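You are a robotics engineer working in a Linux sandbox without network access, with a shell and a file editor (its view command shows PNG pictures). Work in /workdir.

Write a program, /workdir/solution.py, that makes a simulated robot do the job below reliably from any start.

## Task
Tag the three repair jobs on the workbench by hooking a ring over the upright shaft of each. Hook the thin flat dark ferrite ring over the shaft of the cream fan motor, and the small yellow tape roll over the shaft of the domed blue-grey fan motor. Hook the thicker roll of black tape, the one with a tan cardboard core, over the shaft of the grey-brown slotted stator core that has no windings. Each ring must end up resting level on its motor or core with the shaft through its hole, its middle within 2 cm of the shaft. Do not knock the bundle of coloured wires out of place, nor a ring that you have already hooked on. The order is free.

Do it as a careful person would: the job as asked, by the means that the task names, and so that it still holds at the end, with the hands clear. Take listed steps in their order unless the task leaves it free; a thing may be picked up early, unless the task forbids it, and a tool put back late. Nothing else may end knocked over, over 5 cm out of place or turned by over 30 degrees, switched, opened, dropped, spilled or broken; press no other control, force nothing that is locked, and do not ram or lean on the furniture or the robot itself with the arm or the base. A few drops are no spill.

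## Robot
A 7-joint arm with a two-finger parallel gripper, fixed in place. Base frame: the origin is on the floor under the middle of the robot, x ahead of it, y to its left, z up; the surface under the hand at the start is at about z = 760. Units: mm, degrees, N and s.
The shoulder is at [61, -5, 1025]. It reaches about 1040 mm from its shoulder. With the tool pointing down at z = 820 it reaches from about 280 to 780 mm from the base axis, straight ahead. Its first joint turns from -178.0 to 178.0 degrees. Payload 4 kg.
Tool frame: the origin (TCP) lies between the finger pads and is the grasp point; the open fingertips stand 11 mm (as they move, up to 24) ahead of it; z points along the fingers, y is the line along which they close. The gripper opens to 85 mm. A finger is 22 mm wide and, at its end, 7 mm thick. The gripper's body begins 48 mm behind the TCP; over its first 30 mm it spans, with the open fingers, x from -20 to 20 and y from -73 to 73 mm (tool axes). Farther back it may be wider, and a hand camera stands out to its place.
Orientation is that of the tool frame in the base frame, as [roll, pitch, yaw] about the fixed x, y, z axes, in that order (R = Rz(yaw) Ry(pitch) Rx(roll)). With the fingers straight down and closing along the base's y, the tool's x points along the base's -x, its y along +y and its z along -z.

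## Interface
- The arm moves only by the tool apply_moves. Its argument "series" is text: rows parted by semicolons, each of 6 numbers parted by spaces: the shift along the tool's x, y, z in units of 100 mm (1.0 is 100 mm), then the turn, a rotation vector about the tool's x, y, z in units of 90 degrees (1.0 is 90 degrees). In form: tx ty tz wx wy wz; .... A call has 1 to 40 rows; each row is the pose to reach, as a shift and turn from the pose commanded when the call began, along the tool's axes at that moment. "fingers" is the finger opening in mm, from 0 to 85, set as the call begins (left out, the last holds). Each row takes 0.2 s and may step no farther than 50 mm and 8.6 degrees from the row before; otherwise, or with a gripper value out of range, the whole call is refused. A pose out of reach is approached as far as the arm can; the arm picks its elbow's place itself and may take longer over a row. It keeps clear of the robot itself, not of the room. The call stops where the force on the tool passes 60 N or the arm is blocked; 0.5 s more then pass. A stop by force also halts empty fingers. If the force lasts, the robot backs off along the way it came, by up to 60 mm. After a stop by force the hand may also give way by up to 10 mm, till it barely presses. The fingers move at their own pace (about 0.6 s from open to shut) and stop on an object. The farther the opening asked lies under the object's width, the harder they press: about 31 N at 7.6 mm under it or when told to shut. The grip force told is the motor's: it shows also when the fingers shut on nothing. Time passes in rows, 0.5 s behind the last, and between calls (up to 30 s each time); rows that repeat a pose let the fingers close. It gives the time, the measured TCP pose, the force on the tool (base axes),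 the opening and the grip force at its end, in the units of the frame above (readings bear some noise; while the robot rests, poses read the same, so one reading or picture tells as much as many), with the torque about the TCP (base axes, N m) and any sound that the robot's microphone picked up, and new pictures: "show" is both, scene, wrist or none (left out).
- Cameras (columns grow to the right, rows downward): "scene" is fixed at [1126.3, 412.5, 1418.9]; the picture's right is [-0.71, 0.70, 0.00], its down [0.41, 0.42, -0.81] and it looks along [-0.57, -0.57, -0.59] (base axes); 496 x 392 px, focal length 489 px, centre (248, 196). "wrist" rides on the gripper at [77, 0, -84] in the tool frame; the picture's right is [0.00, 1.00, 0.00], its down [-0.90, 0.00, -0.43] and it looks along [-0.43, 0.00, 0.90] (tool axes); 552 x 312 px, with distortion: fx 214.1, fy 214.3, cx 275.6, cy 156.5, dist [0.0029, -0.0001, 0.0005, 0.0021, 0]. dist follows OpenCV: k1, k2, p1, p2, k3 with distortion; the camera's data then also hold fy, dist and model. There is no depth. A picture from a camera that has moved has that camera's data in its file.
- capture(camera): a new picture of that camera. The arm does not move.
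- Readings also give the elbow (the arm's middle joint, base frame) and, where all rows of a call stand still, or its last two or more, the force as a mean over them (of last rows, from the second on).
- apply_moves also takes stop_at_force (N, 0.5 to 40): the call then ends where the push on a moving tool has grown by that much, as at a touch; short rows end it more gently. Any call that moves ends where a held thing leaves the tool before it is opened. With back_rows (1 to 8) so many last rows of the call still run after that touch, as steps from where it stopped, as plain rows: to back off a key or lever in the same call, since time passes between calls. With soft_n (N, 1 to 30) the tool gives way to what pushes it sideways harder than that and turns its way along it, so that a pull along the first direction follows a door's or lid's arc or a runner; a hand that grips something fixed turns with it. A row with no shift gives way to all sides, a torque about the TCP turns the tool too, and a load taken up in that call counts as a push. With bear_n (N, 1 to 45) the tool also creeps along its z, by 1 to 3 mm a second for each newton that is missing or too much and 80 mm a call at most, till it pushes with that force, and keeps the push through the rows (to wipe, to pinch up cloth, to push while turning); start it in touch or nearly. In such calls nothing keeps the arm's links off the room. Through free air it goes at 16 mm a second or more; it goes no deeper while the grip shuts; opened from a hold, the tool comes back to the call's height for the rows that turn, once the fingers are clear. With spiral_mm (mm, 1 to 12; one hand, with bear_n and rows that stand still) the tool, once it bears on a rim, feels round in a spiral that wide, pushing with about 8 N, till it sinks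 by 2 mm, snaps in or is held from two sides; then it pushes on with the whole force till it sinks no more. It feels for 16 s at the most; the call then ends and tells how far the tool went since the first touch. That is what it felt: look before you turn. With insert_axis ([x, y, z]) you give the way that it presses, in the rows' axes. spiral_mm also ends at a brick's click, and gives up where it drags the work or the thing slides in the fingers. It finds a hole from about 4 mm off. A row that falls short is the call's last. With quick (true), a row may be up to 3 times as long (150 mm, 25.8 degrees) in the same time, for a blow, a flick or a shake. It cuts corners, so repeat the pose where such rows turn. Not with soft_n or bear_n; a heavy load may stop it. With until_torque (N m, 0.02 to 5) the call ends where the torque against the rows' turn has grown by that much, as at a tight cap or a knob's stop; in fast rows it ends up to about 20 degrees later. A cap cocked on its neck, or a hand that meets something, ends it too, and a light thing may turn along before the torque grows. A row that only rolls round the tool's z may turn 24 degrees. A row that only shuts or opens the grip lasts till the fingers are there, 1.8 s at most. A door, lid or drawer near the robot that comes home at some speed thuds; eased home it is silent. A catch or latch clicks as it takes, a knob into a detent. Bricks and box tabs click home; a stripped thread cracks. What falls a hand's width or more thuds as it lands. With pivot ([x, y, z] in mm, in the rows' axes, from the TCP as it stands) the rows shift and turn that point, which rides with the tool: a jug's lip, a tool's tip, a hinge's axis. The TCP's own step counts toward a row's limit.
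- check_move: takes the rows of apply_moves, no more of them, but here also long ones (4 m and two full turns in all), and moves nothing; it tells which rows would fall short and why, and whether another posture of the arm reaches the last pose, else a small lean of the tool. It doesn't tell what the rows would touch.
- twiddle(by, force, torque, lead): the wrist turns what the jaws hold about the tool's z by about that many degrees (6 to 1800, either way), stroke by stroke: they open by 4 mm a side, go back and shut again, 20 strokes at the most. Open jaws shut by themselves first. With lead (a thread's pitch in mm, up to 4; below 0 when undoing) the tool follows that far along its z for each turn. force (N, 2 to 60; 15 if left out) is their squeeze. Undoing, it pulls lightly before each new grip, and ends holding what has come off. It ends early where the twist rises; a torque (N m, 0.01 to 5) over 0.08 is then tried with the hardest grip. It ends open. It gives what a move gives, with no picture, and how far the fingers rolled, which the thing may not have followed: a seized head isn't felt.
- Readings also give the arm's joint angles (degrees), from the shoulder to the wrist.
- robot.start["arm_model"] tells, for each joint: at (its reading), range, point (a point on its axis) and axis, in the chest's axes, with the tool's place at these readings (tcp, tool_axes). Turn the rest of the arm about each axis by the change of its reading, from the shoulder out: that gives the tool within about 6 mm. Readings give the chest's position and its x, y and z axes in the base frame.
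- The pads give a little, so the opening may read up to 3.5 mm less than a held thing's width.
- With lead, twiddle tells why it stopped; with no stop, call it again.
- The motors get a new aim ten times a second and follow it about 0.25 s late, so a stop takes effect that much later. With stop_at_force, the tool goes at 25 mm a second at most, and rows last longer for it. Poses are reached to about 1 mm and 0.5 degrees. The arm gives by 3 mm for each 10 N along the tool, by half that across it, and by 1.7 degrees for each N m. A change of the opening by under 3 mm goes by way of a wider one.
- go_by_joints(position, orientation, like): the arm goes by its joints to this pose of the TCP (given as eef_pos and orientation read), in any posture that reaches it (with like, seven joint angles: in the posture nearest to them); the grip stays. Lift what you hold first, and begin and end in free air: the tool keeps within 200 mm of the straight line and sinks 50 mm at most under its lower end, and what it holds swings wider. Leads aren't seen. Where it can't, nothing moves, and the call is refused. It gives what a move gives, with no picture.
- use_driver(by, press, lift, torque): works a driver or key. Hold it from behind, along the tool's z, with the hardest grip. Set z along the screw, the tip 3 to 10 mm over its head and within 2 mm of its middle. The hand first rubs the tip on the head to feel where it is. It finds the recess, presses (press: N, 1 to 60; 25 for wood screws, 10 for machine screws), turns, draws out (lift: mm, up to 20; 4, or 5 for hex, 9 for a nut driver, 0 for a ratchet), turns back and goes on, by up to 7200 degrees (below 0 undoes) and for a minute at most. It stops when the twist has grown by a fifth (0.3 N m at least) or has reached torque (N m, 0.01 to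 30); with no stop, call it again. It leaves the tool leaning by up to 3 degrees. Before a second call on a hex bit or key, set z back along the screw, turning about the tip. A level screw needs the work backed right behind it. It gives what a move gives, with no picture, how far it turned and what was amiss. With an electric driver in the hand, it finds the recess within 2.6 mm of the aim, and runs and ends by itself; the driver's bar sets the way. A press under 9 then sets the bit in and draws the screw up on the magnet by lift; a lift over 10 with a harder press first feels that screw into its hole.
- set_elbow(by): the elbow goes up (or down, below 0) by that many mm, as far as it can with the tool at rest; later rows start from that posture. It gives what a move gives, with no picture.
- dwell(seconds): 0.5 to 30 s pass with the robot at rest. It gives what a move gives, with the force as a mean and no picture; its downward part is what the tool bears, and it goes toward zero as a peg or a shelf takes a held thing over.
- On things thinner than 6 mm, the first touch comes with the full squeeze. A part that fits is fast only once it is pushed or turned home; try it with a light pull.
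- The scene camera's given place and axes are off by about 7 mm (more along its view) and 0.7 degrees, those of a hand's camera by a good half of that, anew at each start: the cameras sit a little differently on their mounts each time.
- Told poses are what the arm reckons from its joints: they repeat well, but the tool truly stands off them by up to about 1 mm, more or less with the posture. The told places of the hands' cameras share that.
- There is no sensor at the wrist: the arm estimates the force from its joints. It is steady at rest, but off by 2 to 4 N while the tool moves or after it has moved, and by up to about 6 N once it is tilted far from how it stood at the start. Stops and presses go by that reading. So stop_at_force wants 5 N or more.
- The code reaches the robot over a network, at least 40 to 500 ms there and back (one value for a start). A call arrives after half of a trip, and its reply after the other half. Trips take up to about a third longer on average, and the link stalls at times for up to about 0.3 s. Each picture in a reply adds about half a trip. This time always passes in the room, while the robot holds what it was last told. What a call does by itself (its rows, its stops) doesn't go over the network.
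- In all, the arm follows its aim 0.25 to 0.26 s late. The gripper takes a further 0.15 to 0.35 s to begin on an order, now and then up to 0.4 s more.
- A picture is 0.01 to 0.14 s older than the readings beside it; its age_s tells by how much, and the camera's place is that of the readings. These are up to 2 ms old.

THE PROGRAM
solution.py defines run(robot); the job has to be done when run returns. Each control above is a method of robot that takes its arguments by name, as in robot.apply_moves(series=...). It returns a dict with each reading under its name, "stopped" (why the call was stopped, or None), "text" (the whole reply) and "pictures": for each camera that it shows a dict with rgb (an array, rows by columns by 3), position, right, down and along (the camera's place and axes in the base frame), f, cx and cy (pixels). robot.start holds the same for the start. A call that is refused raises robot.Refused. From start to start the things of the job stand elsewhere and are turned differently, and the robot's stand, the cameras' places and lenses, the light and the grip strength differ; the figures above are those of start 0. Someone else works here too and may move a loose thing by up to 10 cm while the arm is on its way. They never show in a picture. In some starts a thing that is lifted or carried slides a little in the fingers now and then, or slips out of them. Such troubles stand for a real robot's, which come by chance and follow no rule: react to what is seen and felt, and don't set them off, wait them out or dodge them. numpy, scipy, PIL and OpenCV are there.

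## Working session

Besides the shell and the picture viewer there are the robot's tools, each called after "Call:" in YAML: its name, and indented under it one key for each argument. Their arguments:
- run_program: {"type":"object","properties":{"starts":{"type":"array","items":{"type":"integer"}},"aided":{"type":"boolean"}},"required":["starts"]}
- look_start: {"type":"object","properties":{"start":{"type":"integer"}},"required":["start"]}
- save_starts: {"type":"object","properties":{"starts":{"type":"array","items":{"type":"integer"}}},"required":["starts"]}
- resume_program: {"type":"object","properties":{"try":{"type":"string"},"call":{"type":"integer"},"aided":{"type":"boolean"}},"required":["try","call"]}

Start 0 reads:
clock: 0.0
eef_pos: [412.1, -130.4, 1114.3]
orientation: [-180.0, 0.0, -180.0]
wrist_force: [0.0, 0.0, 0.0]
ft_torque: [0.0, 0.0, 0.0]
gripper_width: 85.3
grip_force: 0.1
joint angles: [15.8, 9.4, 44.3, 85.9, -6.6, 87.3, -151.6]
elbow: [132.9, 13.0, 1439.1]
chest position: [-0.1, -0.3, 1024.8]
chest axes: [[1.0, 0.0, 0.0], [0.0, 1.0, 0.0], [0.0, 0.0, 1.0]]
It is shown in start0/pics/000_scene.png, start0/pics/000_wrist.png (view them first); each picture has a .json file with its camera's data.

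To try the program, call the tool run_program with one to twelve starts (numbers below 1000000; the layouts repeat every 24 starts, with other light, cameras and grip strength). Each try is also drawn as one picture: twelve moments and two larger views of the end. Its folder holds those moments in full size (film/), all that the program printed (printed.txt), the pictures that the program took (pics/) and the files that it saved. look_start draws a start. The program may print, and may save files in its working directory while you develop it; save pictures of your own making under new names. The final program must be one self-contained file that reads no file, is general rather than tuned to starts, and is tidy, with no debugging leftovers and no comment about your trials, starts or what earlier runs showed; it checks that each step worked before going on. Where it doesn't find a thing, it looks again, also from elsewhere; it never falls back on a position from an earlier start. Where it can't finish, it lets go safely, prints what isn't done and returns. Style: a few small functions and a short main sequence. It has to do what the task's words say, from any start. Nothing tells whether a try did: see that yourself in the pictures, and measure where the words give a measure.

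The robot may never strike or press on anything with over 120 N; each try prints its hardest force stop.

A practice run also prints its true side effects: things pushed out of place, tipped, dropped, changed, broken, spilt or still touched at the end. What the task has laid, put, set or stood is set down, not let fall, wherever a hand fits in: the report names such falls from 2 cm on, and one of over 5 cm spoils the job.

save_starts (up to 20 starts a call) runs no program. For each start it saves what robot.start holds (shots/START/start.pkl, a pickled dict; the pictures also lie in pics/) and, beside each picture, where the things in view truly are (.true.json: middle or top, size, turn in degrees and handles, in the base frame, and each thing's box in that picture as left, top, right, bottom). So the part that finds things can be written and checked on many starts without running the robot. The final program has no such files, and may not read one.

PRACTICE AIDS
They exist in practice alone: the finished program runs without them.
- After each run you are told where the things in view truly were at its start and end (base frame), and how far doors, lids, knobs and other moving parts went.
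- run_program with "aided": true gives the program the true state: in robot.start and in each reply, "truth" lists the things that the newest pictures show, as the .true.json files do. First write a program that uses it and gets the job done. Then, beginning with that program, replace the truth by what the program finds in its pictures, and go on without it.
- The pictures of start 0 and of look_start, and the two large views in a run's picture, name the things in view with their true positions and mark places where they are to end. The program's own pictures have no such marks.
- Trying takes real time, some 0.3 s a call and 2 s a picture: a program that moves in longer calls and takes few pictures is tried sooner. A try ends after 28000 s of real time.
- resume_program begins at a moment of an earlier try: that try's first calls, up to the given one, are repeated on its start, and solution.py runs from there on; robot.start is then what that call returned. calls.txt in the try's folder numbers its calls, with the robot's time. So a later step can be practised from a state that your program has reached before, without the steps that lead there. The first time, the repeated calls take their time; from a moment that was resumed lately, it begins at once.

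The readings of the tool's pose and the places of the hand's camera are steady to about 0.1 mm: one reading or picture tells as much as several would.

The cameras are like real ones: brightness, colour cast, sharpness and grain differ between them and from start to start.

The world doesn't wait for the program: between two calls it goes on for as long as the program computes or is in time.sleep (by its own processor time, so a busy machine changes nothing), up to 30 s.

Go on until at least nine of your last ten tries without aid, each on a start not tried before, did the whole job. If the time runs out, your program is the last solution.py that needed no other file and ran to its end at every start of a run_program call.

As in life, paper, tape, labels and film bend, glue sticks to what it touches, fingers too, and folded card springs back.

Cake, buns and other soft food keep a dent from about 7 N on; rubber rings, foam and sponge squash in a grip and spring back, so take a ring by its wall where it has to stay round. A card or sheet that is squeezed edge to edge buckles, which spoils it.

```bash
cd /workdir; ls -laR . | head -50; cat start0/pics/*.json; nproc; free -g; python3 -V; pip list 2>/dev/null
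```

```text
.:
total 16
drwxr-xr-x  4 agent agent 4096 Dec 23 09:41 .
drwxr-xr-x 22 root  root  4096 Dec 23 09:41 ..
drwxr-xr-x  2 agent agent 4096 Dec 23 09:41 pics
drwxr-xr-x  3 agent agent 4096 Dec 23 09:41 start0

./pics:
total 8
drwxr-xr-x 2 agent agent 4096 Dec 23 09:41 .
drwxr-xr-x 4 agent agent 4096 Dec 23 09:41 ..

./start0:
total 12
drwxr-xr-x 3 agent agent 4096 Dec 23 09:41 .
drwxr-xr-x 4 agent agent 4096 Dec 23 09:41 ..
drwxr-xr-x 2 agent agent 4096 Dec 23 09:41 pics

./start0/pics:
total 600
drwxr-xr-x 2 agent agent   4096 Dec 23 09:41 .
drwxr-xr-x 3 agent agent   4096 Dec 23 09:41 ..
-rw-r--r-- 1 agent agent    197 Jan  1  1970 000_scene.json
-rw-r--r-- 1 agent agent 342908 Jan  1  1970 000_scene.png
-rw-r--r-- 1 agent agent    272 Jan  1  1970 000_wrist.json
-rw-r--r-- 1 agent agent 253119 Jan  1  1970 000_wrist.png
{"position": [1126.3, 412.5, 1418.9], "right": [-0.7119, 0.7023, 0.0], "down": [0.4148, 0.4205, -0.8069], "along": [-0.5667, -0.5745, -0.5906], "f": 488.7, "cx": 248.0, "cy": 196.0, "age_s": 0.014}{"position": [335.4, -130.6, 1198.4], "right": [0.0001, 1.0, 0.0005], "down": [0.9018, -0.0003, 0.4322], "along": [0.4322, 0.0004, -0.9018], "f": 214.1, "cx": 275.6, "cy": 156.5, "fy": 214.3, "dist": [0.0029, -0.0001, 0.0005, 0.0021, 0], "model": "radial", "age_s": 0.043}2
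               total        used        free      shared  buff/cache   available
Mem:               3           0           3           0           0           3
Swap:              0           0           0
Python 3.13.15
```

View /workdir/start0/pics/000_scene.png

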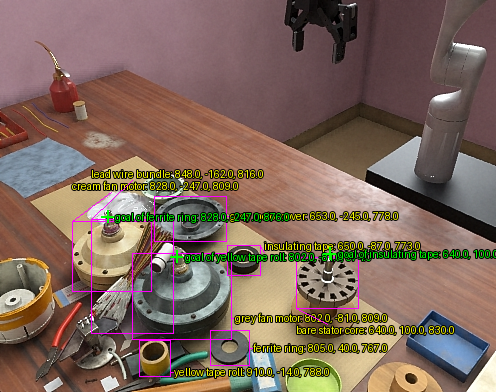

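View /workdir/start0/pics/000_wrist.png

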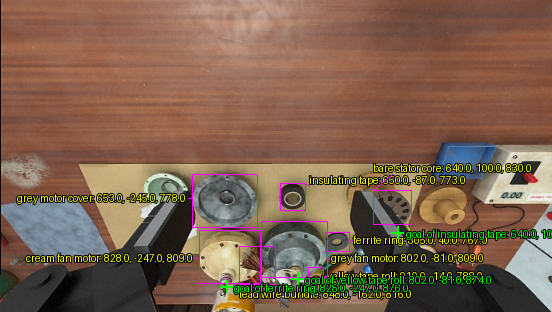

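Call:
save_starts:
  starts: [0,1,2,3,4,5,6,7,8,9,10,11,12,13,14,15,16,17,18,19]

```text
shots/0: start.pkl, pics/000_scene.true.json, pics/000_wrist.true.json
shots/1: start.pkl, pics/000_scene.true.json, pics/000_wrist.true.json
shots/2: start.pkl, pics/000_scene.true.json, pics/000_wrist.true.json
shots/3: start.pkl, pics/000_scene.true.json, pics/000_wrist.true.json
shots/4: start.pkl, pics/000_scene.true.json, pics/000_wrist.true.json
shots/5: start.pkl, pics/000_scene.true.json, pics/000_wrist.true.json
shots/6: start.pkl, pics/000_scene.true.json, pics/000_wrist.true.json
shots/7: start.pkl, pics/000_scene.true.json, pics/000_wrist.true.json
shots/8: start.pkl, pics/000_scene.true.json, pics/000_wrist.true.json
shots/9: start.pkl, pics/000_scene.true.json, pics/000_wrist.true.json
shots/10: start.pkl, pics/000_scene.true.json, pics/000_wrist.true.json
shots/11: start.pkl, pics/000_scene.true.json, pics/000_wrist.true.json
shots/12: start.pkl, pics/000_scene.true.json, pics/000_wrist.true.json
shots/13: start.pkl, pics/000_scene.true.json, pics/000_wrist.true.json
shots/14: start.pkl, pics/000_scene.true.json, pics/000_wrist.true.json
shots/15: start.pkl, pics/000_scene.true.json, pics/000_wrist.true.json
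shots/16: start.pkl, pics/000_scene.true.json, pics/000_wrist.true.json
shots/17: start.pkl, pics/000_scene.true.json, pics/000_wrist.true.json
shots/18: start.pkl, pics/000_scene.true.json, pics/000_wrist.true.json
shots/19: start.pkl, pics/000_scene.true.json, pics/000_wrist.true.json
```

```bash
cd /workdir; ls -R shots/0; cat shots/0/pics/000_scene.true.json; echo; cat shots/0/pics/000_wrist.true.json; python3 -c "
import pickle
d=pickle.load(open('shots/0/start.pkl','rb'))
for k,v in d.items():
    if k=='pictures':
        for c,p in v.items(): print(c,{a:(b if a!='rgb' else b.shape) for a,b in p.items()})
    else: print(k,v)
"; python3 -c "
import numpy,scipy,cv2,PIL;print(numpy.__version__,scipy.__version__,cv2.__version__,PIL.__version__)"; python3 -c "import torch"; python3 -c "import sklearn"; python3 -c "import matplotlib"; which gcc g++ cc
```

```text
shots/0:
pics
start.pkl

shots/0/pics:
000_scene.json
000_scene.png
000_scene.true.json
000_wrist.json
000_wrist.png
000_wrist.true.json
{"time_s": 0.0, "things": [{"name": "ferrite ring", "centre": [805.0, 40.0, 767.0], "size": [63.0, 63.0, 8.0], "yaw": 90.0, "tilt": 0, "foot_top_z": [763.0, 771.0], "box": [210, 330, 249, 365]}, {"name": "cream fan motor", "centre": [828.0, -247.0, 809.0], "size": [156.0, 156.0, 92.0], "yaw": 90.0, "tilt": 0, "foot_top_z": [763.0, 855.0], "box": [72, 221, 151, 291]}, {"name": "yellow tape roll", "centre": [910.0, -14.0, 788.0], "size": [43.0, 43.0, 30.0], "yaw": 90.0, "tilt": 1, "foot_top_z": [772.0, 803.0], "box": [139, 340, 170, 376]}, {"name": "grey fan motor", "centre": [802.0, -81.0, 809.0], "size": [166.0, 166.0, 92.0], "yaw": 90.0, "tilt": 0, "foot_top_z": [763.0, 855.0], "box": [132, 253, 231, 339]}, {"name": "insulating tape", "centre": [650.0, -87.0, 773.0], "size":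 [62.0, 62.0, 19.0], "yaw": 18.0, "tilt": 0, "foot_top_z": [763.0, 782.0], "box": [227, 245, 260, 275]}, {"name": "bare stator core", "centre": [640.0, 100.0, 830.0], "size": [100.0, 100.0, 122.0], "yaw": 90.0, "tilt": 0, "foot_top_z": [769.0, 891.0], "box": [296, 257, 358, 308]}, {"name": "lead wire bundle", "centre": [848.0, -162.0, 816.0], "size": [195.0, 59.0, 12.0], "yaw": 18.0, "tilt": 41, "foot_top_z": [760.0, 872.0], "box": [91, 219, 173, 333]}, {"name": "grey motor cover", "centre": [653.0, -245.0, 778.0], "size": [135.0, 128.0, 31.0], "yaw": 90.0, "tilt": 0, "foot_top_z": [763.0, 794.0], "box": [154, 196, 226, 241]}]}
{"time_s": 0.0, "things": [{"name": "ferrite ring", "centre": [805.0, 40.0, 767.0], "size": [63.0, 63.0, 8.0], "yaw": 90.0, "tilt": 0, "foot_top_z": [763.0, 771.0], "box": [325, 232, 349, 251]}, {"name": "cream fan motor", "centre": [828.0, -247.0, 809.0], "size": [156.0, 156.0, 92.0], "yaw": 90.0, "tilt": 0, "foot_top_z": [763.0, 855.0], "box": [199, 230, 260, 283]}, {"name": "yellow tape roll", "centre": [910.0, -14.0, 788.0], "size": [43.0, 43.0, 30.0], "yaw": 90.0, "tilt": 1, "foot_top_z": [772.0, 803.0], "box": [308, 267, 323, 284]}, {"name": "grey fan motor", "centre": [802.0, -81.0, 809.0], "size": [166.0, 166.0, 92.0], "yaw": 90.0, "tilt": 0, "foot_top_z": [763.0, 855.0], "box": [261, 221, 327, 277]}, {"name": "insulating tape", "centre": [650.0, -87.0, 773.0], "size": [62.0, 62.0, 19.0], "yaw": 18.0, "tilt": 0, "foot_top_z": [763.0, 782.0], "box": [280, 183, 305, 210]}, {"name": "bare stator core", "centre": [640.0, 100.0, 830.0], "size": [100.0, 100.0, 122.0], "yaw": 90.0, "tilt": 0, "foot_top_z": [769.0, 891.0], "box": [373, 190, 411, 224]}, {"name": "lead wire bundle", "centre": [848.0, -162.0, 816.0], "size": [195.0, 59.0, 12.0], "yaw":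 18.0, "tilt": 41, "foot_top_z": [760.0, 872.0], "box": [239, 246, 275, 284]}, {"name": "grey motor cover", "centre": [653.0, -245.0, 778.0], "size": [135.0, 128.0, 31.0], "yaw": 90.0, "tilt": 0, "foot_top_z": [763.0, 794.0], "box": [192, 174, 257, 227]}]}stopped None
text clock: 0.0
eef_pos: [412.1, -130.4, 1114.3]
orientation: [-180.0, 0.0, -180.0]
wrist_force: [0.0, 0.0, 0.0]
ft_torque: [0.0, 0.0, 0.0]
gripper_width: 85.3
grip_force: 0.1
joint angles: [15.8, 9.4, 44.3, 85.9, -6.6, 87.3, -151.6]
elbow: [132.9, 13.0, 1439.1]
chest position: [-0.1, -0.3, 1024.8]
chest axes: [[1.0, 0.0, 0.0], [0.0, 1.0, 0.0], [0.0, 0.0, 1.0]]
clock 0.0
eef_pos [412.1, -130.4, 1114.3]
orientation [-180.0, 0.0, -180.0]
wrist_force [0.0, 0.0, 0.0]
ft_torque [0.0, 0.0, 0.0]
gripper_width 85.3
grip_force 0.1
joint angles [15.8, 9.4, 44.3, 85.9, -6.6, 87.3, -151.6]
elbow [132.9, 13.0, 1439.1]
chest position [-0.1, -0.3, 1024.8]
chest axes [[1.0, 0.0, 0.0], [0.0, 1.0, 0.0], [0.0, 0.0, 1.0]]
scene {'position': array([1126.3,  412.5, 1418.9]), 'right': array([-0.7119,  0.7023,  0.    ]), 'down': array([ 0.4148,  0.4205, -0.8069]), 'along': array([-0.5667, -0.5745, -0.5906]), 'f': 488.7, 'cx': 248.0, 'cy': 196.0, 'age_s': 0.014, 'rgb': (392, 496, 3)}
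wrist {'position': array([ 335.4, -130.6, 1198.4]), 'right': array([1.e-04, 1.e+00, 5.e-04]), 'down': array([ 9.018e-01, -3.000e-04,  4.322e-01]), 'along': array([ 4.322e-01,  4.000e-04, -9.018e-01]), 'f': 214.1, 'cx': 275.6, 'cy': 156.5, 'fy': 214.3, 'dist': array([ 0.0029, -0.0001,  0.0005,  0.0021,  0.    ]), 'model': 'radial', 'age_s': 0.043, 'rgb': (312, 552, 3)}
arm_model {'at': [15.77, 9.45, 44.27, 85.91, -6.61, 87.28, -151.59], 'range': [[-175.0, 175.0], [-126.0, 126.0], [-175.0, 175.0], [2.0, 145.0], [-175.0, 175.0], [-117.0, 117.0], [-175.0, 175.0]], 'point': [[60.0, 0.0, -128.4], [61.5, -5.2, 0.0], [96.4, -1.9, 207.5], [132.7, 13.1, 414.3], [318.8, -80.4, 403.8], [411.9, -130.6, 398.9], [412.1, -130.5, 231.4]], 'axis': [[0.0, 0.0, 1.0], [-0.2718, 0.9624, 0.0], [-0.158, -0.0446, -0.9864], [0.468, 0.8763, -0.1146], [-0.8786, 0.4753, 0.0468], [0.4759, 0.8795, 0.0003], [-0.0007, 0.0, 1.0]], 'slides': [False, False, False, False, False, False, False], 'tcp': [412.2, -130.5, 89.4], 'tool_axes': [[-1.0, 0.0001, -0.0007], [0.0001, 1.0, 0.0], [0.0007, 0.0, -1.0]]}
2.3.5 1.16.1 4.12.0 12.3.0Traceback (most recent call last):
  File "<string>", line 1, in <module>
    import torch
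ModuleNotFoundError: No module named 'torch'
Traceback (most recent call last):
  File "<string>", line 1, in <module>
    import sklearn
ModuleNotFoundError: No module named 'sklearn'
Traceback (most recent call last):
  File "<string>", line 1, in <module>
    import matplotlib
ModuleNotFoundError: No module named 'matplotlib'
which: no gcc in (/usr/local/sbin:/usr/local/bin:/usr/sbin:/usr/bin:/sbin:/bin)
which: no g++ in (/usr/local/sbin:/usr/local/bin:/usr/sbin:/usr/bin:/sbin:/bin)
which: no cc in (/usr/local/sbin:/usr/local/bin:/usr/sbin:/usr/bin:/sbin:/bin)
```

Call:
save_starts:
  starts: [20,21,22,23,24,25,26,27,28,29,30,31,32,33,34,35,36,37,38,39]

```text
shots/20: start.pkl, pics/000_scene.true.json, pics/000_wrist.true.json
shots/21: start.pkl, pics/000_scene.true.json, pics/000_wrist.true.json
shots/22: start.pkl, pics/000_scene.true.json, pics/000_wrist.true.json
shots/23: start.pkl, pics/000_scene.true.json, pics/000_wrist.true.json
shots/24: start.pkl, pics/000_scene.true.json, pics/000_wrist.true.json
shots/25: start.pkl, pics/000_scene.true.json, pics/000_wrist.true.json
shots/26: start.pkl, pics/000_scene.true.json, pics/000_wrist.true.json
shots/27: start.pkl, pics/000_scene.true.json, pics/000_wrist.true.json
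shots/28: start.pkl, pics/000_scene.true.json, pics/000_wrist.true.json
shots/29: start.pkl, pics/000_scene.true.json, pics/000_wrist.true.json
shots/30: start.pkl, pics/000_scene.true.json, pics/000_wrist.true.json
shots/31: start.pkl, pics/000_scene.true.json, pics/000_wrist.true.json
shots/32: start.pkl, pics/000_scene.true.json, pics/000_wrist.true.json
shots/33: start.pkl, pics/000_scene.true.json, pics/000_wrist.true.json
shots/34: start.pkl, pics/000_scene.true.json, pics/000_wrist.true.json
shots/35: start.pkl, pics/000_scene.true.json, pics/000_wrist.true.json
shots/36: start.pkl, pics/000_scene.true.json, pics/000_wrist.true.json
shots/37: start.pkl, pics/000_scene.true.json, pics/000_wrist.true.json
shots/38: start.pkl, pics/000_scene.true.json, pics/000_wrist.true.json
shots/39: start.pkl, pics/000_scene.true.json, pics/000_wrist.true.json
```

```bash
cd /workdir; mkdir -p v; python3 -c "
import pickle,json,cv2,numpy as np
for s in range(40):
    d=pickle.load(open(f'shots/{s}/start.pkl','rb'))
    t={}
    for c in ('scene','wrist'):
        for x in json.load(open(f'shots/{s}/pics/000_{c}.true.json'))['things']: t[x['name']]=x
    print(s,d['eef_pos'],d['orientation'],d['chest position'],d['pictures']['scene']['position'],d['pictures']['scene']['f'],d['pictures']['wrist']['f'])
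    for n,x in sorted(t.items()): print('    ',n,x['centre'],x['size'],x['yaw'],x['tilt'],x['foot_top_z'])
" > v/all.txt; head -120 v/all.txt
python3 -c "
import cv2,numpy as np
for k in range(2):
  ims=[cv2.imread(f'/workdir/shots/{s}/pics/000_scene.png') for s in range(k*12,k*12+12)]
  print([i.shape for i in ims])
  cv2.imwrite(f'/workdir/v/m{k}.png',np.vstack([np.hstack(ims[i*4:i*4+4]) for i in range(3)]))
"
```

```text
0 [412.1, -130.4, 1114.3] [-180.0, 0.0, -180.0] [-0.1, -0.3, 1024.8] [1126.3  412.5 1418.9] 488.7 214.1
     bare stator core [640.0, 100.0, 830.0] [100.0, 100.0, 122.0] 90.0 0 [769.0, 891.0]
     cream fan motor [828.0, -247.0, 809.0] [156.0, 156.0, 92.0] 90.0 0 [763.0, 855.0]
     ferrite ring [805.0, 40.0, 767.0] [63.0, 63.0, 8.0] 90.0 0 [763.0, 771.0]
     grey fan motor [802.0, -81.0, 809.0] [166.0, 166.0, 92.0] 90.0 0 [763.0, 855.0]
     grey motor cover [653.0, -245.0, 778.0] [135.0, 128.0, 31.0] 90.0 0 [763.0, 794.0]
     insulating tape [650.0, -87.0, 773.0] [62.0, 62.0, 19.0] 18.0 0 [763.0, 782.0]
     lead wire bundle [848.0, -162.0, 816.0] [195.0, 59.0, 12.0] 18.0 41 [760.0, 872.0]
     yellow tape roll [910.0, -14.0, 788.0] [43.0, 43.0, 30.0] 90.0 1 [772.0, 803.0]
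1 [423.5, 179.9, 1122.4] [-180.0, 0.1, -180.0] [-0.2, -0.1, 1024.7] [ 220.6 -443.3 1666.6] 430.0 214.1
     bare stator core [590.0, -50.0, 830.0] [100.0, 100.0, 122.0] 90.0 0 [769.0, 891.0]
     blue screw tray [505.0, 135.0, 771.0] [100.0, 80.0, 22.0] 90.0 0 [760.0, 782.0]
     clear light bulb [520.0, 345.0, 871.0] [60.0, 57.0, 111.0] 90.0 0 [816.0, 927.0]
     cream fan motor [778.0, -397.0, 809.0] [156.0, 156.0, 92.0] 90.0 0 [763.0, 855.0]
     ferrite ring [755.0, -109.0, 767.0] [63.0, 63.0, 8.0] 90.0 0 [763.0, 771.0]
     grey fan motor [752.0, -231.0, 809.0] [166.0, 166.0, 92.0] 90.0 0 [763.0, 855.0]
     insulating tape [548.0, -262.0, 772.0] [62.0, 62.0, 19.0] 71.0 0 [763.0, 782.0]
     lead wire bundle [798.0, -312.0, 816.0] [195.0, 59.0, 12.0] 18.0 41 [760.0, 872.0]
[(392, 496, 3), (392, 496, 3), (392, 496, 3), (392, 496, 3), (392, 496, 3), (392, 496, 3), (392, 496, 3), (392, 496, 3), (392, 496, 3), (392, 496, 3), (392, 496, 3), (392, 496, 3)]
[(392, 496, 3), (392, 496, 3), (392, 496, 3), (392, 496, 3), (392, 496, 3), (392, 496, 3), (392, 496, 3), (392, 496, 3), (392, 496, 3), (392, 496, 3), (392, 496, 3), (392, 496, 3)]Traceback (most recent call last):
  File "<string>", line 9, in <module>
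    for n,x in sorted(t.items()): print('    ',n,x['centre'],x['size'],x['yaw'],x['tilt'],x['foot_top_z'])
                                                             ~^^^^^^^^
KeyError: 'size'
```

```bash
cd /workdir; cat > dump.py <<'E'
import pickle,json,cv2,numpy as np
T={}
for s in range(40):
    d=pickle.load(open(f'shots/{s}/start.pkl','rb'))
    t={}
    for c in ('scene','wrist'):
        for x in json.load(open(f'shots/{s}/pics/000_{c}.true.json'))['things']: t[x['name']]=x
    T[s]=t
    print(s,d['eef_pos'],d['orientation'],d['chest position'],d['pictures']['scene']['position'],d['pictures']['scene']['f'],d['pictures']['wrist']['f'])
names=sorted({n for t in T.values() for n in t})
print(names)
for n in names:
    print(n)
    for s in range(40):
        x=T[s].get(n)
        if x and (s<26): print('   ',s,*[v for k,v in x.items() if k not in('name','box')])
E
python3 dump.py > v/all.txt; head -41 v/all.txt; wc v/all.txt; for n in "ferrite ring" "yellow tape roll" "insulating tape" "cream fan motor" "grey fan motor" "bare stator core" "lead wire bundle"; do grep -x -A26 "$n" v/all.txt; done
```

```text
0 [412.1, -130.4, 1114.3] [-180.0, 0.0, -180.0] [-0.1, -0.3, 1024.8] [1126.3  412.5 1418.9] 488.7 214.1
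1 [423.5, 179.9, 1122.4] [-180.0, 0.1, -180.0] [-0.2, -0.1, 1024.7] [ 220.6 -443.3 1666.6] 430.0 214.1
2 [331.5, 177.7, 1148.6] [-179.9, 0.0, -179.9] [-0.0, -0.1, 1024.8] [1008.6 -498.8 1711.5] 333.6 214.1
3 [436.0, -147.4, 1100.9] [-180.0, 0.0, 180.0] [-0.1, 0.1, 1024.8] [1101.4  553.9 1434.9] 447.8 214.1
4 [415.9, 271.2, 1091.2] [-180.0, 0.0, -179.9] [0.0, 0.1, 1024.9] [ 864.8  495.7 1612.7] 460.0 214.1
5 [412.9, 201.0, 1052.4] [-179.9, -0.1, -179.9] [-0.0, -0.0, 1024.8] [1072.4 -249.6 1476.3] 404.6 214.1
6 [459.7, 3.8, 1089.6] [-180.0, 0.0, -179.9] [0.2, -0.0, 1024.9] [1511.  -376.  1715.7] 538.5 214.1
7 [198.8, 319.3, 1159.2] [-180.0, 0.0, 180.0] [-0.2, -0.1, 1024.7] [1293.4  331.6 1385.9] 418.2 214.1
8 [376.5, -3.7, 1133.3] [179.9, 0.0, 180.0] [-0.1, -0.1, 1024.7] [1042.4  562.9 1510.5] 439.4 214.1
9 [475.5, -263.6, 1075.3] [-180.0, 0.0, -179.9] [0.1, -0.0, 1024.9] [ 981.   436.4 1610. ] 407.8 214.1
10 [436.8, -323.4, 1078.1] [-179.9, 0.0, -179.9] [-0.0, -0.1, 1024.7] [1242.1 -422.9 1493.6] 444.7 214.1
11 [302.6, -348.4, 1072.9] [180.0, 0.0, -179.8] [0.0, -0.0, 1024.8] [1017.8   84.8 1599. ] 442.2 214.1
12 [413.3, -166.9, 1122.5] [-180.0, 0.0, -180.0] [-0.0, 0.0, 1024.9] [ 805.7  759.7 1456. ] 447.8 214.1
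13 [459.4, -16.2, 1087.9] [180.0, 0.0, -179.9] [-0.0, 0.2, 1024.8] [ 284.4  582.2 1513.8] 469.1 214.1
14 [-107.2, -360.7, 1129.2] [180.0, 0.0, 180.0] [-0.0, -0.0, 1024.7] [ 822.6 -375.6 1402.5] 531.3 214.1
15 [399.2, 229.1, 1135.2] [179.9, 0.2, 180.0] [0.1, 0.0, 1024.8] [1214.3   67.1 1608. ] 431.7 214.1
16 [417.8, -160.1, 1080.1] [-180.0, 0.0, -180.0] [0.0, 0.0, 1024.9] [ 790.8  580.8 1413. ] 471.0 214.1
17 [427.1, -172.1, 1150.5] [180.0, 0.0, 179.9] [-0.1, -0.1, 1024.9] [1065.8  324.8 1411.1] 474.7 214.1
18 [369.5, 71.4, 1140.2] [-180.0, 0.0, -180.0] [0.1, -0.1, 1024.8] [ 747.   422.7 1536.3] 477.0 214.1
19 [370.2, 68.0, 1156.9] [180.0, 0.0, -180.0] [0.2, -0.0, 1024.7] [ 319.9  748.7 1409.3] 496.4 214.1
20 [362.2, 102.6, 1160.7] [180.0, 0.0, 179.9] [0.1, -0.2, 1024.6] [1254.2 -339.8 1557.9] 425.6 214.1
21 [229.5, -298.3, 1105.7] [-180.0, 0.0, -180.0] [-0.0, -0.1, 1024.9] [1057.2  456.7 1806.5] 538.5 214.1
22 [376.3, -17.5, 1124.7] [180.0, 0.1, 180.0] [-0.1, 0.1, 1024.9] [1030.1  490.6 1565.7] 424.1 214.1
23 [393.5, 323.2, 1114.0] [179.9, -0.1, 180.0] [0.0, 0.2, 1024.9] [ 268.2  795.  1367.7] 511.6 214.1
24 [401.9, -231.8, 1141.4] [180.0, 0.0, -179.9] [0.1, 0.1, 1024.7] [ 905.5 -628.  1528.4] 405.1 214.1
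25 [431.4, -158.1, 1114.3] [180.0, 0.0, -180.0] [0.0, 0.0, 1024.8] [ 834.2  349.8 1534. ] 472.5 214.1
26 [420.1, -306.6, 1085.5] [-179.9, 0.0, -179.9] [-0.2, 0.1, 1024.8] [1198.6 -152.7 1567.4] 464.8 214.1
27 [430.2, 162.6, 1075.3] [180.0, 0.0, -179.9] [-0.0, 0.2, 1024.7] [ 901.3  659.7 1521.2] 490.7 214.1
28 [270.4, -261.3, 1121.1] [-179.9, 0.0, 179.9] [0.0, -0.0, 1024.8] [ 637.4 -599.3 1649.1] 423.1 214.1
29 [375.4, -26.4, 1146.5] [180.0, 0.0, 180.0] [0.1, -0.0, 1024.8] [1089.4  426.5 1565.2] 403.8 214.1
30 [431.3, -31.7, 1052.0] [-179.9, 0.1, -179.9] [0.0, -0.1, 1024.8] [ 753.5  477.5 1545.5] 469.1 214.1
31 [454.9, 66.5, 1054.6] [180.0, 0.0, -180.0] [-0.1, -0.2, 1024.8] [1256.3   88.4 1439. ] 451.3 214.1
32 [309.1, 341.9, 1068.0] [180.0, 0.0, -179.9] [-0.1, 0.1, 1024.9] [1138.1  279.8 1561.6] 440.8 214.1
33 [436.7, -40.6, 1069.6] [-179.9, 0.2, -179.9] [0.2, -0.0, 1024.8] [1094.9  348.2 1579.2] 455.5 214.1
34 [452.6, 82.2, 1061.7] [179.9, -0.1, -180.0] [0.0, 0.1, 1024.8] [1020.4  219.5 1556.8] 478.6 214.1
35 [498.9, -42.4, 1055.3] [180.0, 0.2, -180.0] [-0.0, -0.1, 1024.8] [ 678.7  462.8 1433.7] 476.5 214.1
36 [331.4, 318.9, 1059.1] [180.0, 0.0, -179.9] [0.2, -0.0, 1024.7] [1021.5  -62.  1619. ] 381.9 214.1
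37 [455.8, -60.2, 1051.2] [-180.0, -0.2, -179.7] [0.2, -0.1, 1024.7] [ 840.7  728.  1421.2] 507.5 214.1
38 [433.2, -327.9, 1083.9] [-179.9, 0.0, -179.9] [0.0, 0.0, 1024.7] [  -87.3 -1119.4  1585.5] 398.6 214.1
39 [420.0, 186.6, 1111.3] [-180.0, 0.0, 180.0] [-0.1, -0.1, 1024.7] [1206.  -394.6 1552.7] 416.5 214.1
['bare stator core', 'black probe lead', 'blue screw tray', 'cardboard sheet', 'clear light bulb', 'club hammer', 'cotton rag', 'cream fan motor', 'cream motor shaft', 'fan stand spindle', 'ferrite ring', 'green motor cover', 'green plastic lid', 'grey fan motor', 'grey motor cover', 'grey motor shaft', 'insulating tape', 'lead wire bundle', "orange probe's lead", 'test board switch', 'white polybag', 'wooden stator holder', 'yellow tape roll']
  321  3740 24450 v/all.txt
ferrite ring
    0 [805.0, 40.0, 767.0] [63.0, 63.0, 8.0] 90.0 0 [763.0, 771.0]
    1 [755.0, -109.0, 767.0] [63.0, 63.0, 8.0] 90.0 0 [763.0, 771.0]
    2 [755.0, -109.0, 767.0] [63.0, 63.0, 8.0] 90.0 0 [763.0, 771.0]
    3 [755.0, 291.0, 767.0] [63.0, 63.0, 8.0] 90.0 0 [763.0, 771.0]
    4 [805.0, 41.0, 767.0] [63.0, 63.0, 8.0] 90.0 0 [763.0, 771.0]
    5 [755.0, 291.0, 767.0] [63.0, 63.0, 8.0] 90.0 0 [763.0, 771.0]
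    6 [805.0, 41.0, 767.0] [63.0, 63.0, 8.0] 90.0 0 [763.0, 771.0]
    7 [755.0, 291.0, 767.0] [63.0, 63.0, 8.0] 90.0 0 [763.0, 771.0]
    8 [755.0, 291.0, 767.0] [63.0, 63.0, 8.0] 90.0 0 [763.0, 771.0]
    9 [755.0, 291.0, 767.0] [63.0, 63.0, 8.0] 90.0 0 [763.0, 771.0]
    10 [755.0, -109.0, 767.0] [63.0, 63.0, 8.0] 90.0 0 [763.0, 771.0]
    11 [755.0, -109.0, 767.0] [63.0, 63.0, 8.0] 90.0 0 [763.0, 771.0]
    12 [755.0, 291.0, 767.0] [63.0, 63.0, 8.0] 90.0 0 [763.0, 771.0]
    13 [755.0, 241.0, 767.0] [63.0, 63.0, 8.0] 90.0 0 [763.0, 771.0]
    14 [290.0, -755.0, 767.0] [63.0, 63.0, 8.0] 0.0 0 [763.0, 771.0]
    15 [755.0, -110.0, 767.0] [63.0, 63.0, 8.0] 90.0 0 [763.0, 771.0]
    16 [805.0, 40.0, 767.0] [63.0, 63.0, 8.0] 90.0 0 [763.0, 771.0]
    17 [755.0, -109.0, 767.0] [63.0, 63.0, 8.0] 90.0 0 [763.0, 771.0]
    18 [755.0, -109.0, 767.0] [63.0, 63.0, 8.0] 90.0 0 [763.0, 771.0]
    19 [755.0, 291.0, 767.0] [63.0, 63.0, 8.0] 90.0 0 [763.0, 771.0]
    20 [755.0, -110.0, 767.0] [63.0, 63.0, 8.0] 90.0 0 [763.0, 771.0]
    21 [755.0, -109.0, 767.0] [63.0, 63.0, 8.0] 90.0 0 [763.0, 771.0]
    22 [755.0, 291.0, 767.0] [63.0, 63.0, 8.0] 90.0 0 [763.0, 771.0]
    23 [755.0, 341.0, 767.0] [63.0, 63.0, 8.0] 90.0 0 [763.0, 771.0]
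    24 [805.0, 41.0, 767.0] [63.0, 63.0, 8.0] 90.0 0 [763.0, 771.0]
    25 [755.0, -109.0, 767.0] [63.0, 63.0, 8.0] 90.0 0 [763.0, 771.0]
yellow tape roll
    0 [910.0, -14.0, 788.0] [43.0, 43.0, 30.0] 90.0 1 [772.0, 803.0]
    1 [860.0, -164.0, 788.0] [43.0, 43.0, 30.0] 90.0 1 [772.0, 803.0]
    2 [860.0, -164.0, 788.0] [43.0, 43.0, 30.0] 90.0 1 [772.0, 803.0]
    3 [860.0, 236.0, 788.0] [43.0, 43.0, 30.0] 90.0 1 [772.0, 803.0]
    4 [910.0, -14.0, 788.0] [43.0, 43.0, 30.0] 90.0 1 [772.0, 803.0]
    5 [860.0, 236.0, 788.0] [43.0, 43.0, 30.0] 90.0 1 [772.0, 803.0]
    6 [910.0, -14.0, 788.0] [43.0, 43.0, 30.0] 90.0 1 [772.0, 803.0]
    7 [860.0, 236.0, 788.0] [43.0, 43.0, 30.0] 90.0 1 [772.0, 803.0]
    8 [860.0, 236.0, 788.0] [43.0, 43.0, 30.0] 90.0 1 [772.0, 803.0]
    9 [860.0, 236.0, 788.0] [43.0, 43.0, 30.0] 90.0 1 [772.0, 803.0]
    10 [860.0, -164.0, 788.0] [43.0, 43.0, 30.0] 90.0 1 [772.0, 803.0]
    11 [860.0, -164.0, 788.0] [43.0, 43.0, 30.0] 90.0 1 [772.0, 803.0]
    12 [860.0, 236.0, 788.0] [43.0, 43.0, 30.0] 90.0 1 [772.0, 803.0]
    13 [860.0, 186.0, 788.0] [43.0, 43.0, 30.0] 90.0 1 [772.0, 803.0]
    14 [236.0, -860.0, 788.0] [43.0, 43.0, 30.0] 0.0 1 [772.0, 803.0]
    15 [860.0, -164.0, 788.0] [43.0, 43.0, 30.0] 90.0 1 [772.0, 803.0]
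    16 [910.0, -14.0, 788.0] [43.0, 43.0, 30.0] 90.0 1 [772.0, 803.0]
    17 [860.0, -164.0, 788.0] [43.0, 43.0, 30.0] 90.0 1 [772.0, 803.0]
    18 [860.0, -164.0, 788.0] [43.0, 43.0, 30.0] 90.0 1 [772.0, 803.0]
    19 [860.0, 236.0, 788.0] [43.0, 43.0, 30.0] 90.0 1 [772.0, 803.0]
    20 [860.0, -164.0, 788.0] [43.0, 43.0, 30.0] 90.0 1 [772.0, 803.0]
    21 [860.0, -164.0, 788.0] [43.0, 43.0, 30.0] 90.0 1 [772.0, 803.0]
    22 [860.0, 236.0, 788.0] [43.0, 43.0, 30.0] 90.0 1 [772.0, 803.0]
    23 [860.0, 286.0, 788.0] [43.0, 43.0, 30.0] 90.0 1 [772.0, 803.0]
    24 [910.0, -14.0, 788.0] [43.0, 43.0, 30.0] 90.0 1 [772.0, 803.0]
    25 [860.0, -164.0, 788.0] [43.0, 43.0, 30.0] 90.0 1 [772.0, 803.0]
insulating tape
    0 [650.0, -87.0, 773.0] [62.0, 62.0, 19.0] 18.0 0 [763.0, 782.0]
    1 [548.0, -262.0, 772.0] [62.0, 62.0, 19.0] 71.0 0 [763.0, 782.0]
    2 [595.0, -169.0, 773.0] [62.0, 62.0, 19.0] 98.0 0 [763.0, 782.0]
    3 [611.0, 167.0, 773.0] [62.0, 62.0, 19.0] 102.0 0 [763.0, 782.0]
    4 [607.0, -125.0, 772.0] [62.0, 62.0, 19.0] 75.0 0 [763.0, 782.0]
    5 [600.0, 234.0, 773.0] [62.0, 62.0, 19.0] 98.0 0 [763.0, 782.0]
    6 [619.0, -27.0, 772.0] [62.0, 62.0, 19.0] -173.0 0 [763.0, 782.0]
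    7 [588.0, 247.0, 772.0] [62.0, 62.0, 19.0] -99.0 0 [763.0, 782.0]
    8 [568.0, 219.0, 772.0] [62.0, 62.0, 19.0] -163.0 0 [763.0, 782.0]
    9 [590.0, 238.0, 772.0] [62.0, 62.0, 19.0] 66.0 0 [763.0, 782.0]
    10 [589.0, -202.0, 772.0] [62.0, 62.0, 19.0] -112.0 0 [763.0, 782.0]
    11 [588.0, -247.0, 773.0] [62.0, 62.0, 19.0] 132.0 0 [763.0, 782.0]
    12 [603.0, 243.0, 773.0] [62.0, 62.0, 19.0] 83.0 0 [763.0, 782.0]
    13 [564.0, 105.0, 772.0] [62.0, 62.0, 19.0] -38.0 0 [763.0, 782.0]
    14 [171.0, -567.0, 772.0] [62.0, 62.0, 19.0] 169.0 0 [763.0, 782.0]
    15 [617.0, -172.0, 773.0] [62.0, 62.0, 19.0] 161.0 0 [763.0, 782.0]
    16 [611.0, -28.0, 772.0] [62.0, 62.0, 19.0] 15.0 0 [763.0, 782.0]
    17 [551.0, -235.0, 772.0] [62.0, 62.0, 19.0] -69.0 0 [763.0, 782.0]
    18 [571.0, -159.0, 772.0] [62.0, 62.0, 19.0] -70.0 0 [763.0, 782.0]
    19 [598.0, 131.0, 773.0] [62.0, 62.0, 19.0] 163.0 0 [763.0, 782.0]
    20 [599.0, -174.0, 773.0] [62.0, 62.0, 19.0] 79.0 0 [763.0, 782.0]
    21 [615.0, -181.0, 773.0] [62.0, 62.0, 19.0] -115.0 0 [763.0, 782.0]
    22 [554.0, 194.0, 772.0] [62.0, 62.0, 19.0] 157.0 0 [763.0, 782.0]
    23 [595.0, 205.0, 773.0] [62.0, 62.0, 19.0] 45.0 0 [763.0, 782.0]
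    24 [650.0, -87.0, 773.0] [62.0, 62.0, 19.0] 18.0 0 [763.0, 782.0]
    25 [548.0, -262.0, 772.0] [62.0, 62.0, 19.0] 71.0 0 [763.0, 782.0]
cream fan motor
    0 [828.0, -247.0, 809.0] [156.0, 156.0, 92.0] 90.0 0 [763.0, 855.0]
    1 [778.0, -397.0, 809.0] [156.0, 156.0, 92.0] 90.0 0 [763.0, 855.0]
    2 [778.0, -397.0, 809.0] [156.0, 156.0, 92.0] 90.0 0 [763.0, 855.0]
    3 [778.0, 3.0, 809.0] [156.0, 156.0, 92.0] 90.0 0 [763.0, 855.0]
    4 [828.0, -247.0, 809.0] [156.0, 156.0, 92.0] 90.0 0 [763.0, 855.0]
    5 [778.0, 3.0, 809.0] [156.0, 156.0, 92.0] 90.0 0 [763.0, 855.0]
    6 [828.0, -247.0, 809.0] [156.0, 156.0, 92.0] 90.0 0 [763.0, 855.0]
    7 [778.0, 3.0, 809.0] [156.0, 156.0, 92.0] 90.0 0 [763.0, 855.0]
    8 [778.0, 3.0, 809.0] [156.0, 156.0, 92.0] 90.0 0 [763.0, 855.0]
    9 [778.0, 3.0, 809.0] [156.0, 156.0, 92.0] 90.0 0 [763.0, 855.0]
    10 [778.0, -397.0, 809.0] [156.0, 156.0, 92.0] 90.0 0 [763.0, 855.0]
    11 [778.0, -397.0, 809.0] [156.0, 156.0, 92.0] 90.0 0 [763.0, 855.0]
    12 [778.0, 3.0, 809.0] [156.0, 156.0, 92.0] 90.0 0 [763.0, 855.0]
    13 [778.0, -47.0, 809.0] [156.0, 156.0, 92.0] 90.0 0 [763.0, 855.0]
    14 [3.0, -778.0, 809.0] [156.0, 156.0, 92.0] 0.0 0 [763.0, 855.0]
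    15 [778.0, -397.0, 809.0] [156.0, 156.0, 92.0] 90.0 0 [763.0, 855.0]
    16 [828.0, -247.0, 809.0] [156.0, 156.0, 92.0] 90.0 0 [763.0, 855.0]
    17 [778.0, -397.0, 809.0] [156.0, 156.0, 92.0] 90.0 0 [763.0, 855.0]
    18 [778.0, -397.0, 809.0] [156.0, 156.0, 92.0] 90.0 0 [763.0, 855.0]
    19 [778.0, 3.0, 809.0] [156.0, 156.0, 92.0] 90.0 0 [763.0, 855.0]
    20 [778.0, -397.0, 809.0] [156.0, 156.0, 92.0] 90.0 0 [763.0, 855.0]
    21 [778.0, -397.0, 809.0] [156.0, 156.0, 92.0] 90.0 0 [763.0, 855.0]
    22 [778.0, 3.0, 809.0] [156.0, 156.0, 92.0] 90.0 0 [763.0, 855.0]
    23 [778.0, 53.0, 809.0] [156.0, 156.0, 92.0] 90.0 0 [763.0, 855.0]
    24 [828.0, -247.0, 809.0] [156.0, 156.0, 92.0] 90.0 0 [763.0, 855.0]
    25 [778.0, -397.0, 809.0] [156.0, 156.0, 92.0] 90.0 0 [763.0, 855.0]
grey fan motor
    0 [802.0, -81.0, 809.0] [166.0, 166.0, 92.0] 90.0 0 [763.0, 855.0]
    1 [752.0, -231.0, 809.0] [166.0, 166.0, 92.0] 90.0 0 [763.0, 855.0]
    2 [752.0, -231.0, 809.0] [166.0, 166.0, 92.0] 90.0 0 [763.0, 855.0]
    3 [752.0, 169.0, 809.0] [166.0, 166.0, 92.0] 90.0 0 [763.0, 855.0]
    4 [802.0, -81.0, 809.0] [166.0, 166.0, 92.0] 90.0 0 [763.0, 855.0]
    5 [752.0, 169.0, 809.0] [166.0, 166.0, 92.0] 90.0 0 [763.0, 855.0]
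    6 [802.0, -81.0, 809.0] [166.0, 166.0, 92.0] 90.0 0 [763.0, 855.0]
    7 [752.0, 169.0, 809.0] [166.0, 166.0, 92.0] 90.0 0 [763.0, 855.0]
    8 [752.0, 169.0, 809.0] [166.0, 166.0, 92.0] 90.0 0 [763.0, 855.0]
    9 [752.0, 169.0, 809.0] [166.0, 166.0, 92.0] 90.0 0 [763.0, 855.0]
    10 [752.0, -231.0, 809.0] [166.0, 166.0, 92.0] 90.0 0 [763.0, 855.0]
    11 [752.0, -231.0, 809.0] [166.0, 166.0, 92.0] 90.0 0 [763.0, 855.0]
    12 [752.0, 169.0, 809.0] [166.0, 166.0, 92.0] 90.0 0 [763.0, 855.0]
    13 [752.0, 119.0, 809.0] [166.0, 166.0, 92.0] 90.0 0 [763.0, 855.0]
    14 [169.0, -752.0, 809.0] [166.0, 166.0, 92.0] 0.0 0 [763.0, 855.0]
    15 [752.0, -231.0, 809.0] [166.0, 166.0, 92.0] 90.0 0 [763.0, 855.0]
    16 [802.0, -81.0, 809.0] [166.0, 166.0, 92.0] 90.0 0 [763.0, 855.0]
    17 [752.0, -231.0, 809.0] [166.0, 166.0, 92.0] 90.0 0 [763.0, 855.0]
    18 [752.0, -231.0, 809.0] [166.0, 166.0, 92.0] 90.0 0 [763.0, 855.0]
    19 [752.0, 169.0, 809.0] [166.0, 166.0, 92.0] 90.0 0 [763.0, 855.0]
    20 [752.0, -231.0, 809.0] [166.0, 166.0, 92.0] 90.0 0 [763.0, 855.0]
    21 [752.0, -231.0, 809.0] [166.0, 166.0, 92.0] 90.0 0 [763.0, 855.0]
    22 [752.0, 169.0, 809.0] [166.0, 166.0, 92.0] 90.0 0 [763.0, 855.0]
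    23 [752.0, 219.0, 809.0] [166.0, 166.0, 92.0] 90.0 0 [763.0, 855.0]
    24 [802.0, -81.0, 809.0] [166.0, 166.0, 92.0] 90.0 0 [763.0, 855.0]
    25 [752.0, -231.0, 809.0] [166.0, 166.0, 92.0] 90.0 0 [763.0, 855.0]
bare stator core
    0 [640.0, 100.0, 830.0] [100.0, 100.0, 122.0] 90.0 0 [769.0, 891.0]
    1 [590.0, -50.0, 830.0] [100.0, 100.0, 122.0] 90.0 0 [769.0, 891.0]
    2 [590.0, -50.0, 830.0] [100.0, 100.0, 122.0] 90.0 0 [769.0, 891.0]
    3 [590.0, 350.0, 830.0] [100.0, 100.0, 122.0] 90.0 0 [769.0, 891.0]
    4 [640.0, 100.0, 830.0] [100.0, 100.0, 122.0] 90.0 0 [769.0, 891.0]
    5 [590.0, 350.0, 830.0] [100.0, 100.0, 122.0] 90.0 0 [769.0, 891.0]
    6 [640.0, 100.0, 830.0] [100.0, 100.0, 122.0] 90.0 0 [769.0, 891.0]
    7 [590.0, 350.0, 830.0] [100.0, 100.0, 122.0] 90.0 0 [769.0, 891.0]
    8 [590.0, 350.0, 830.0] [100.0, 100.0, 122.0] 90.0 0 [769.0, 891.0]
    9 [590.0, 350.0, 830.0] [100.0, 100.0, 122.0] 90.0 0 [769.0, 891.0]
    10 [590.0, -50.0, 830.0] [100.0, 100.0, 122.0] 90.0 0 [769.0, 891.0]
    11 [590.0, -50.0, 830.0] [100.0, 100.0, 122.0] 90.0 0 [769.0, 891.0]
    12 [590.0, 350.0, 830.0] [100.0, 100.0, 122.0] 90.0 0 [769.0, 891.0]
    13 [590.0, 300.0, 830.0] [100.0, 100.0, 122.0] 90.0 0 [769.0, 891.0]
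    14 [350.0, -590.0, 830.0] [100.0, 100.0, 122.0] 0.0 0 [769.0, 891.0]
    15 [590.0, -50.0, 830.0] [100.0, 100.0, 122.0] 90.0 0 [769.0, 891.0]
    16 [640.0, 100.0, 830.0] [100.0, 100.0, 122.0] 90.0 0 [769.0, 891.0]
    17 [590.0, -50.0, 830.0] [100.0, 100.0, 122.0] 90.0 0 [769.0, 891.0]
    18 [590.0, -50.0, 830.0] [100.0, 100.0, 122.0] 90.0 0 [769.0, 891.0]
    19 [590.0, 350.0, 830.0] [100.0, 100.0, 122.0] 90.0 0 [769.0, 891.0]
    20 [590.0, -50.0, 830.0] [100.0, 100.0, 122.0] 90.0 0 [769.0, 891.0]
    21 [590.0, -50.0, 830.0] [100.0, 100.0, 122.0] 90.0 0 [769.0, 891.0]
    22 [590.0, 350.0, 830.0] [100.0, 100.0, 122.0] 90.0 0 [769.0, 891.0]
    23 [590.0, 400.0, 830.0] [100.0, 100.0, 122.0] 90.0 0 [769.0, 891.0]
    24 [640.0, 100.0, 830.0] [100.0, 100.0, 122.0] 90.0 0 [769.0, 891.0]
    25 [590.0, -50.0, 830.0] [100.0, 100.0, 122.0] 90.0 0 [769.0, 891.0]
lead wire bundle
    0 [848.0, -162.0, 816.0] [195.0, 59.0, 12.0] 18.0 41 [760.0, 872.0]
    1 [798.0, -312.0, 816.0] [195.0, 59.0, 12.0] 18.0 41 [760.0, 872.0]
    2 [798.0, -312.0, 816.0] [195.0, 59.0, 12.0] 18.0 41 [760.0, 872.0]
    3 [798.0, 88.0, 816.0] [195.0, 59.0, 12.0] 18.0 41 [760.0, 872.0]
    4 [848.0, -162.0, 816.0] [195.0, 59.0, 12.0] 18.0 41 [760.0, 872.0]
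    5 [798.0, 88.0, 816.0] [195.0, 59.0, 12.0] 18.0 41 [760.0, 872.0]
    6 [848.0, -162.0, 816.0] [195.0, 59.0, 12.0] 18.0 41 [760.0, 872.0]
    7 [798.0, 88.0, 816.0] [195.0, 59.0, 12.0] 18.0 41 [760.0, 872.0]
    8 [798.0, 88.0, 816.0] [195.0, 59.0, 12.0] 18.0 41 [760.0, 872.0]
    9 [798.0, 88.0, 816.0] [195.0, 59.0, 12.0] 18.0 41 [760.0, 872.0]
    10 [798.0, -312.0, 816.0] [195.0, 59.0, 12.0] 18.0 41 [760.0, 872.0]
    11 [798.0, -312.0, 816.0] [195.0, 59.0, 12.0] 18.0 41 [760.0, 872.0]
    12 [798.0, 88.0, 816.0] [195.0, 59.0, 12.0] 18.0 41 [760.0, 872.0]
    13 [798.0, 38.0, 816.0] [195.0, 59.0, 12.0] 18.0 41 [760.0, 872.0]
    14 [88.0, -798.0, 816.0] [195.0, 59.0, 12.0] -72.0 41 [760.0, 872.0]
    15 [798.0, -312.0, 816.0] [195.0, 59.0, 12.0] 18.0 41 [760.0, 872.0]
    16 [848.0, -162.0, 816.0] [195.0, 59.0, 12.0] 18.0 41 [760.0, 872.0]
    17 [798.0, -312.0, 816.0] [195.0, 59.0, 12.0] 18.0 41 [760.0, 872.0]
    18 [798.0, -312.0, 816.0] [195.0, 59.0, 12.0] 18.0 41 [760.0, 872.0]
    19 [798.0, 88.0, 816.0] [195.0, 59.0, 12.0] 18.0 41 [760.0, 872.0]
    20 [798.0, -312.0, 816.0] [195.0, 59.0, 12.0] 18.0 41 [760.0, 872.0]
    21 [798.0, -312.0, 816.0] [195.0, 59.0, 12.0] 18.0 41 [760.0, 872.0]
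    22 [798.0, 88.0, 816.0] [195.0, 59.0, 12.0] 18.0 41 [760.0, 872.0]
    23 [798.0, 138.0, 816.0] [195.0, 59.0, 12.0] 18.0 41 [760.0, 872.0]
    24 [848.0, -162.0, 816.0] [195.0, 59.0, 12.0] 18.0 41 [760.0, 872.0]
    25 [798.0, -312.0, 816.0] [195.0, 59.0, 12.0] 18.0 41 [760.0, 872.0]
```

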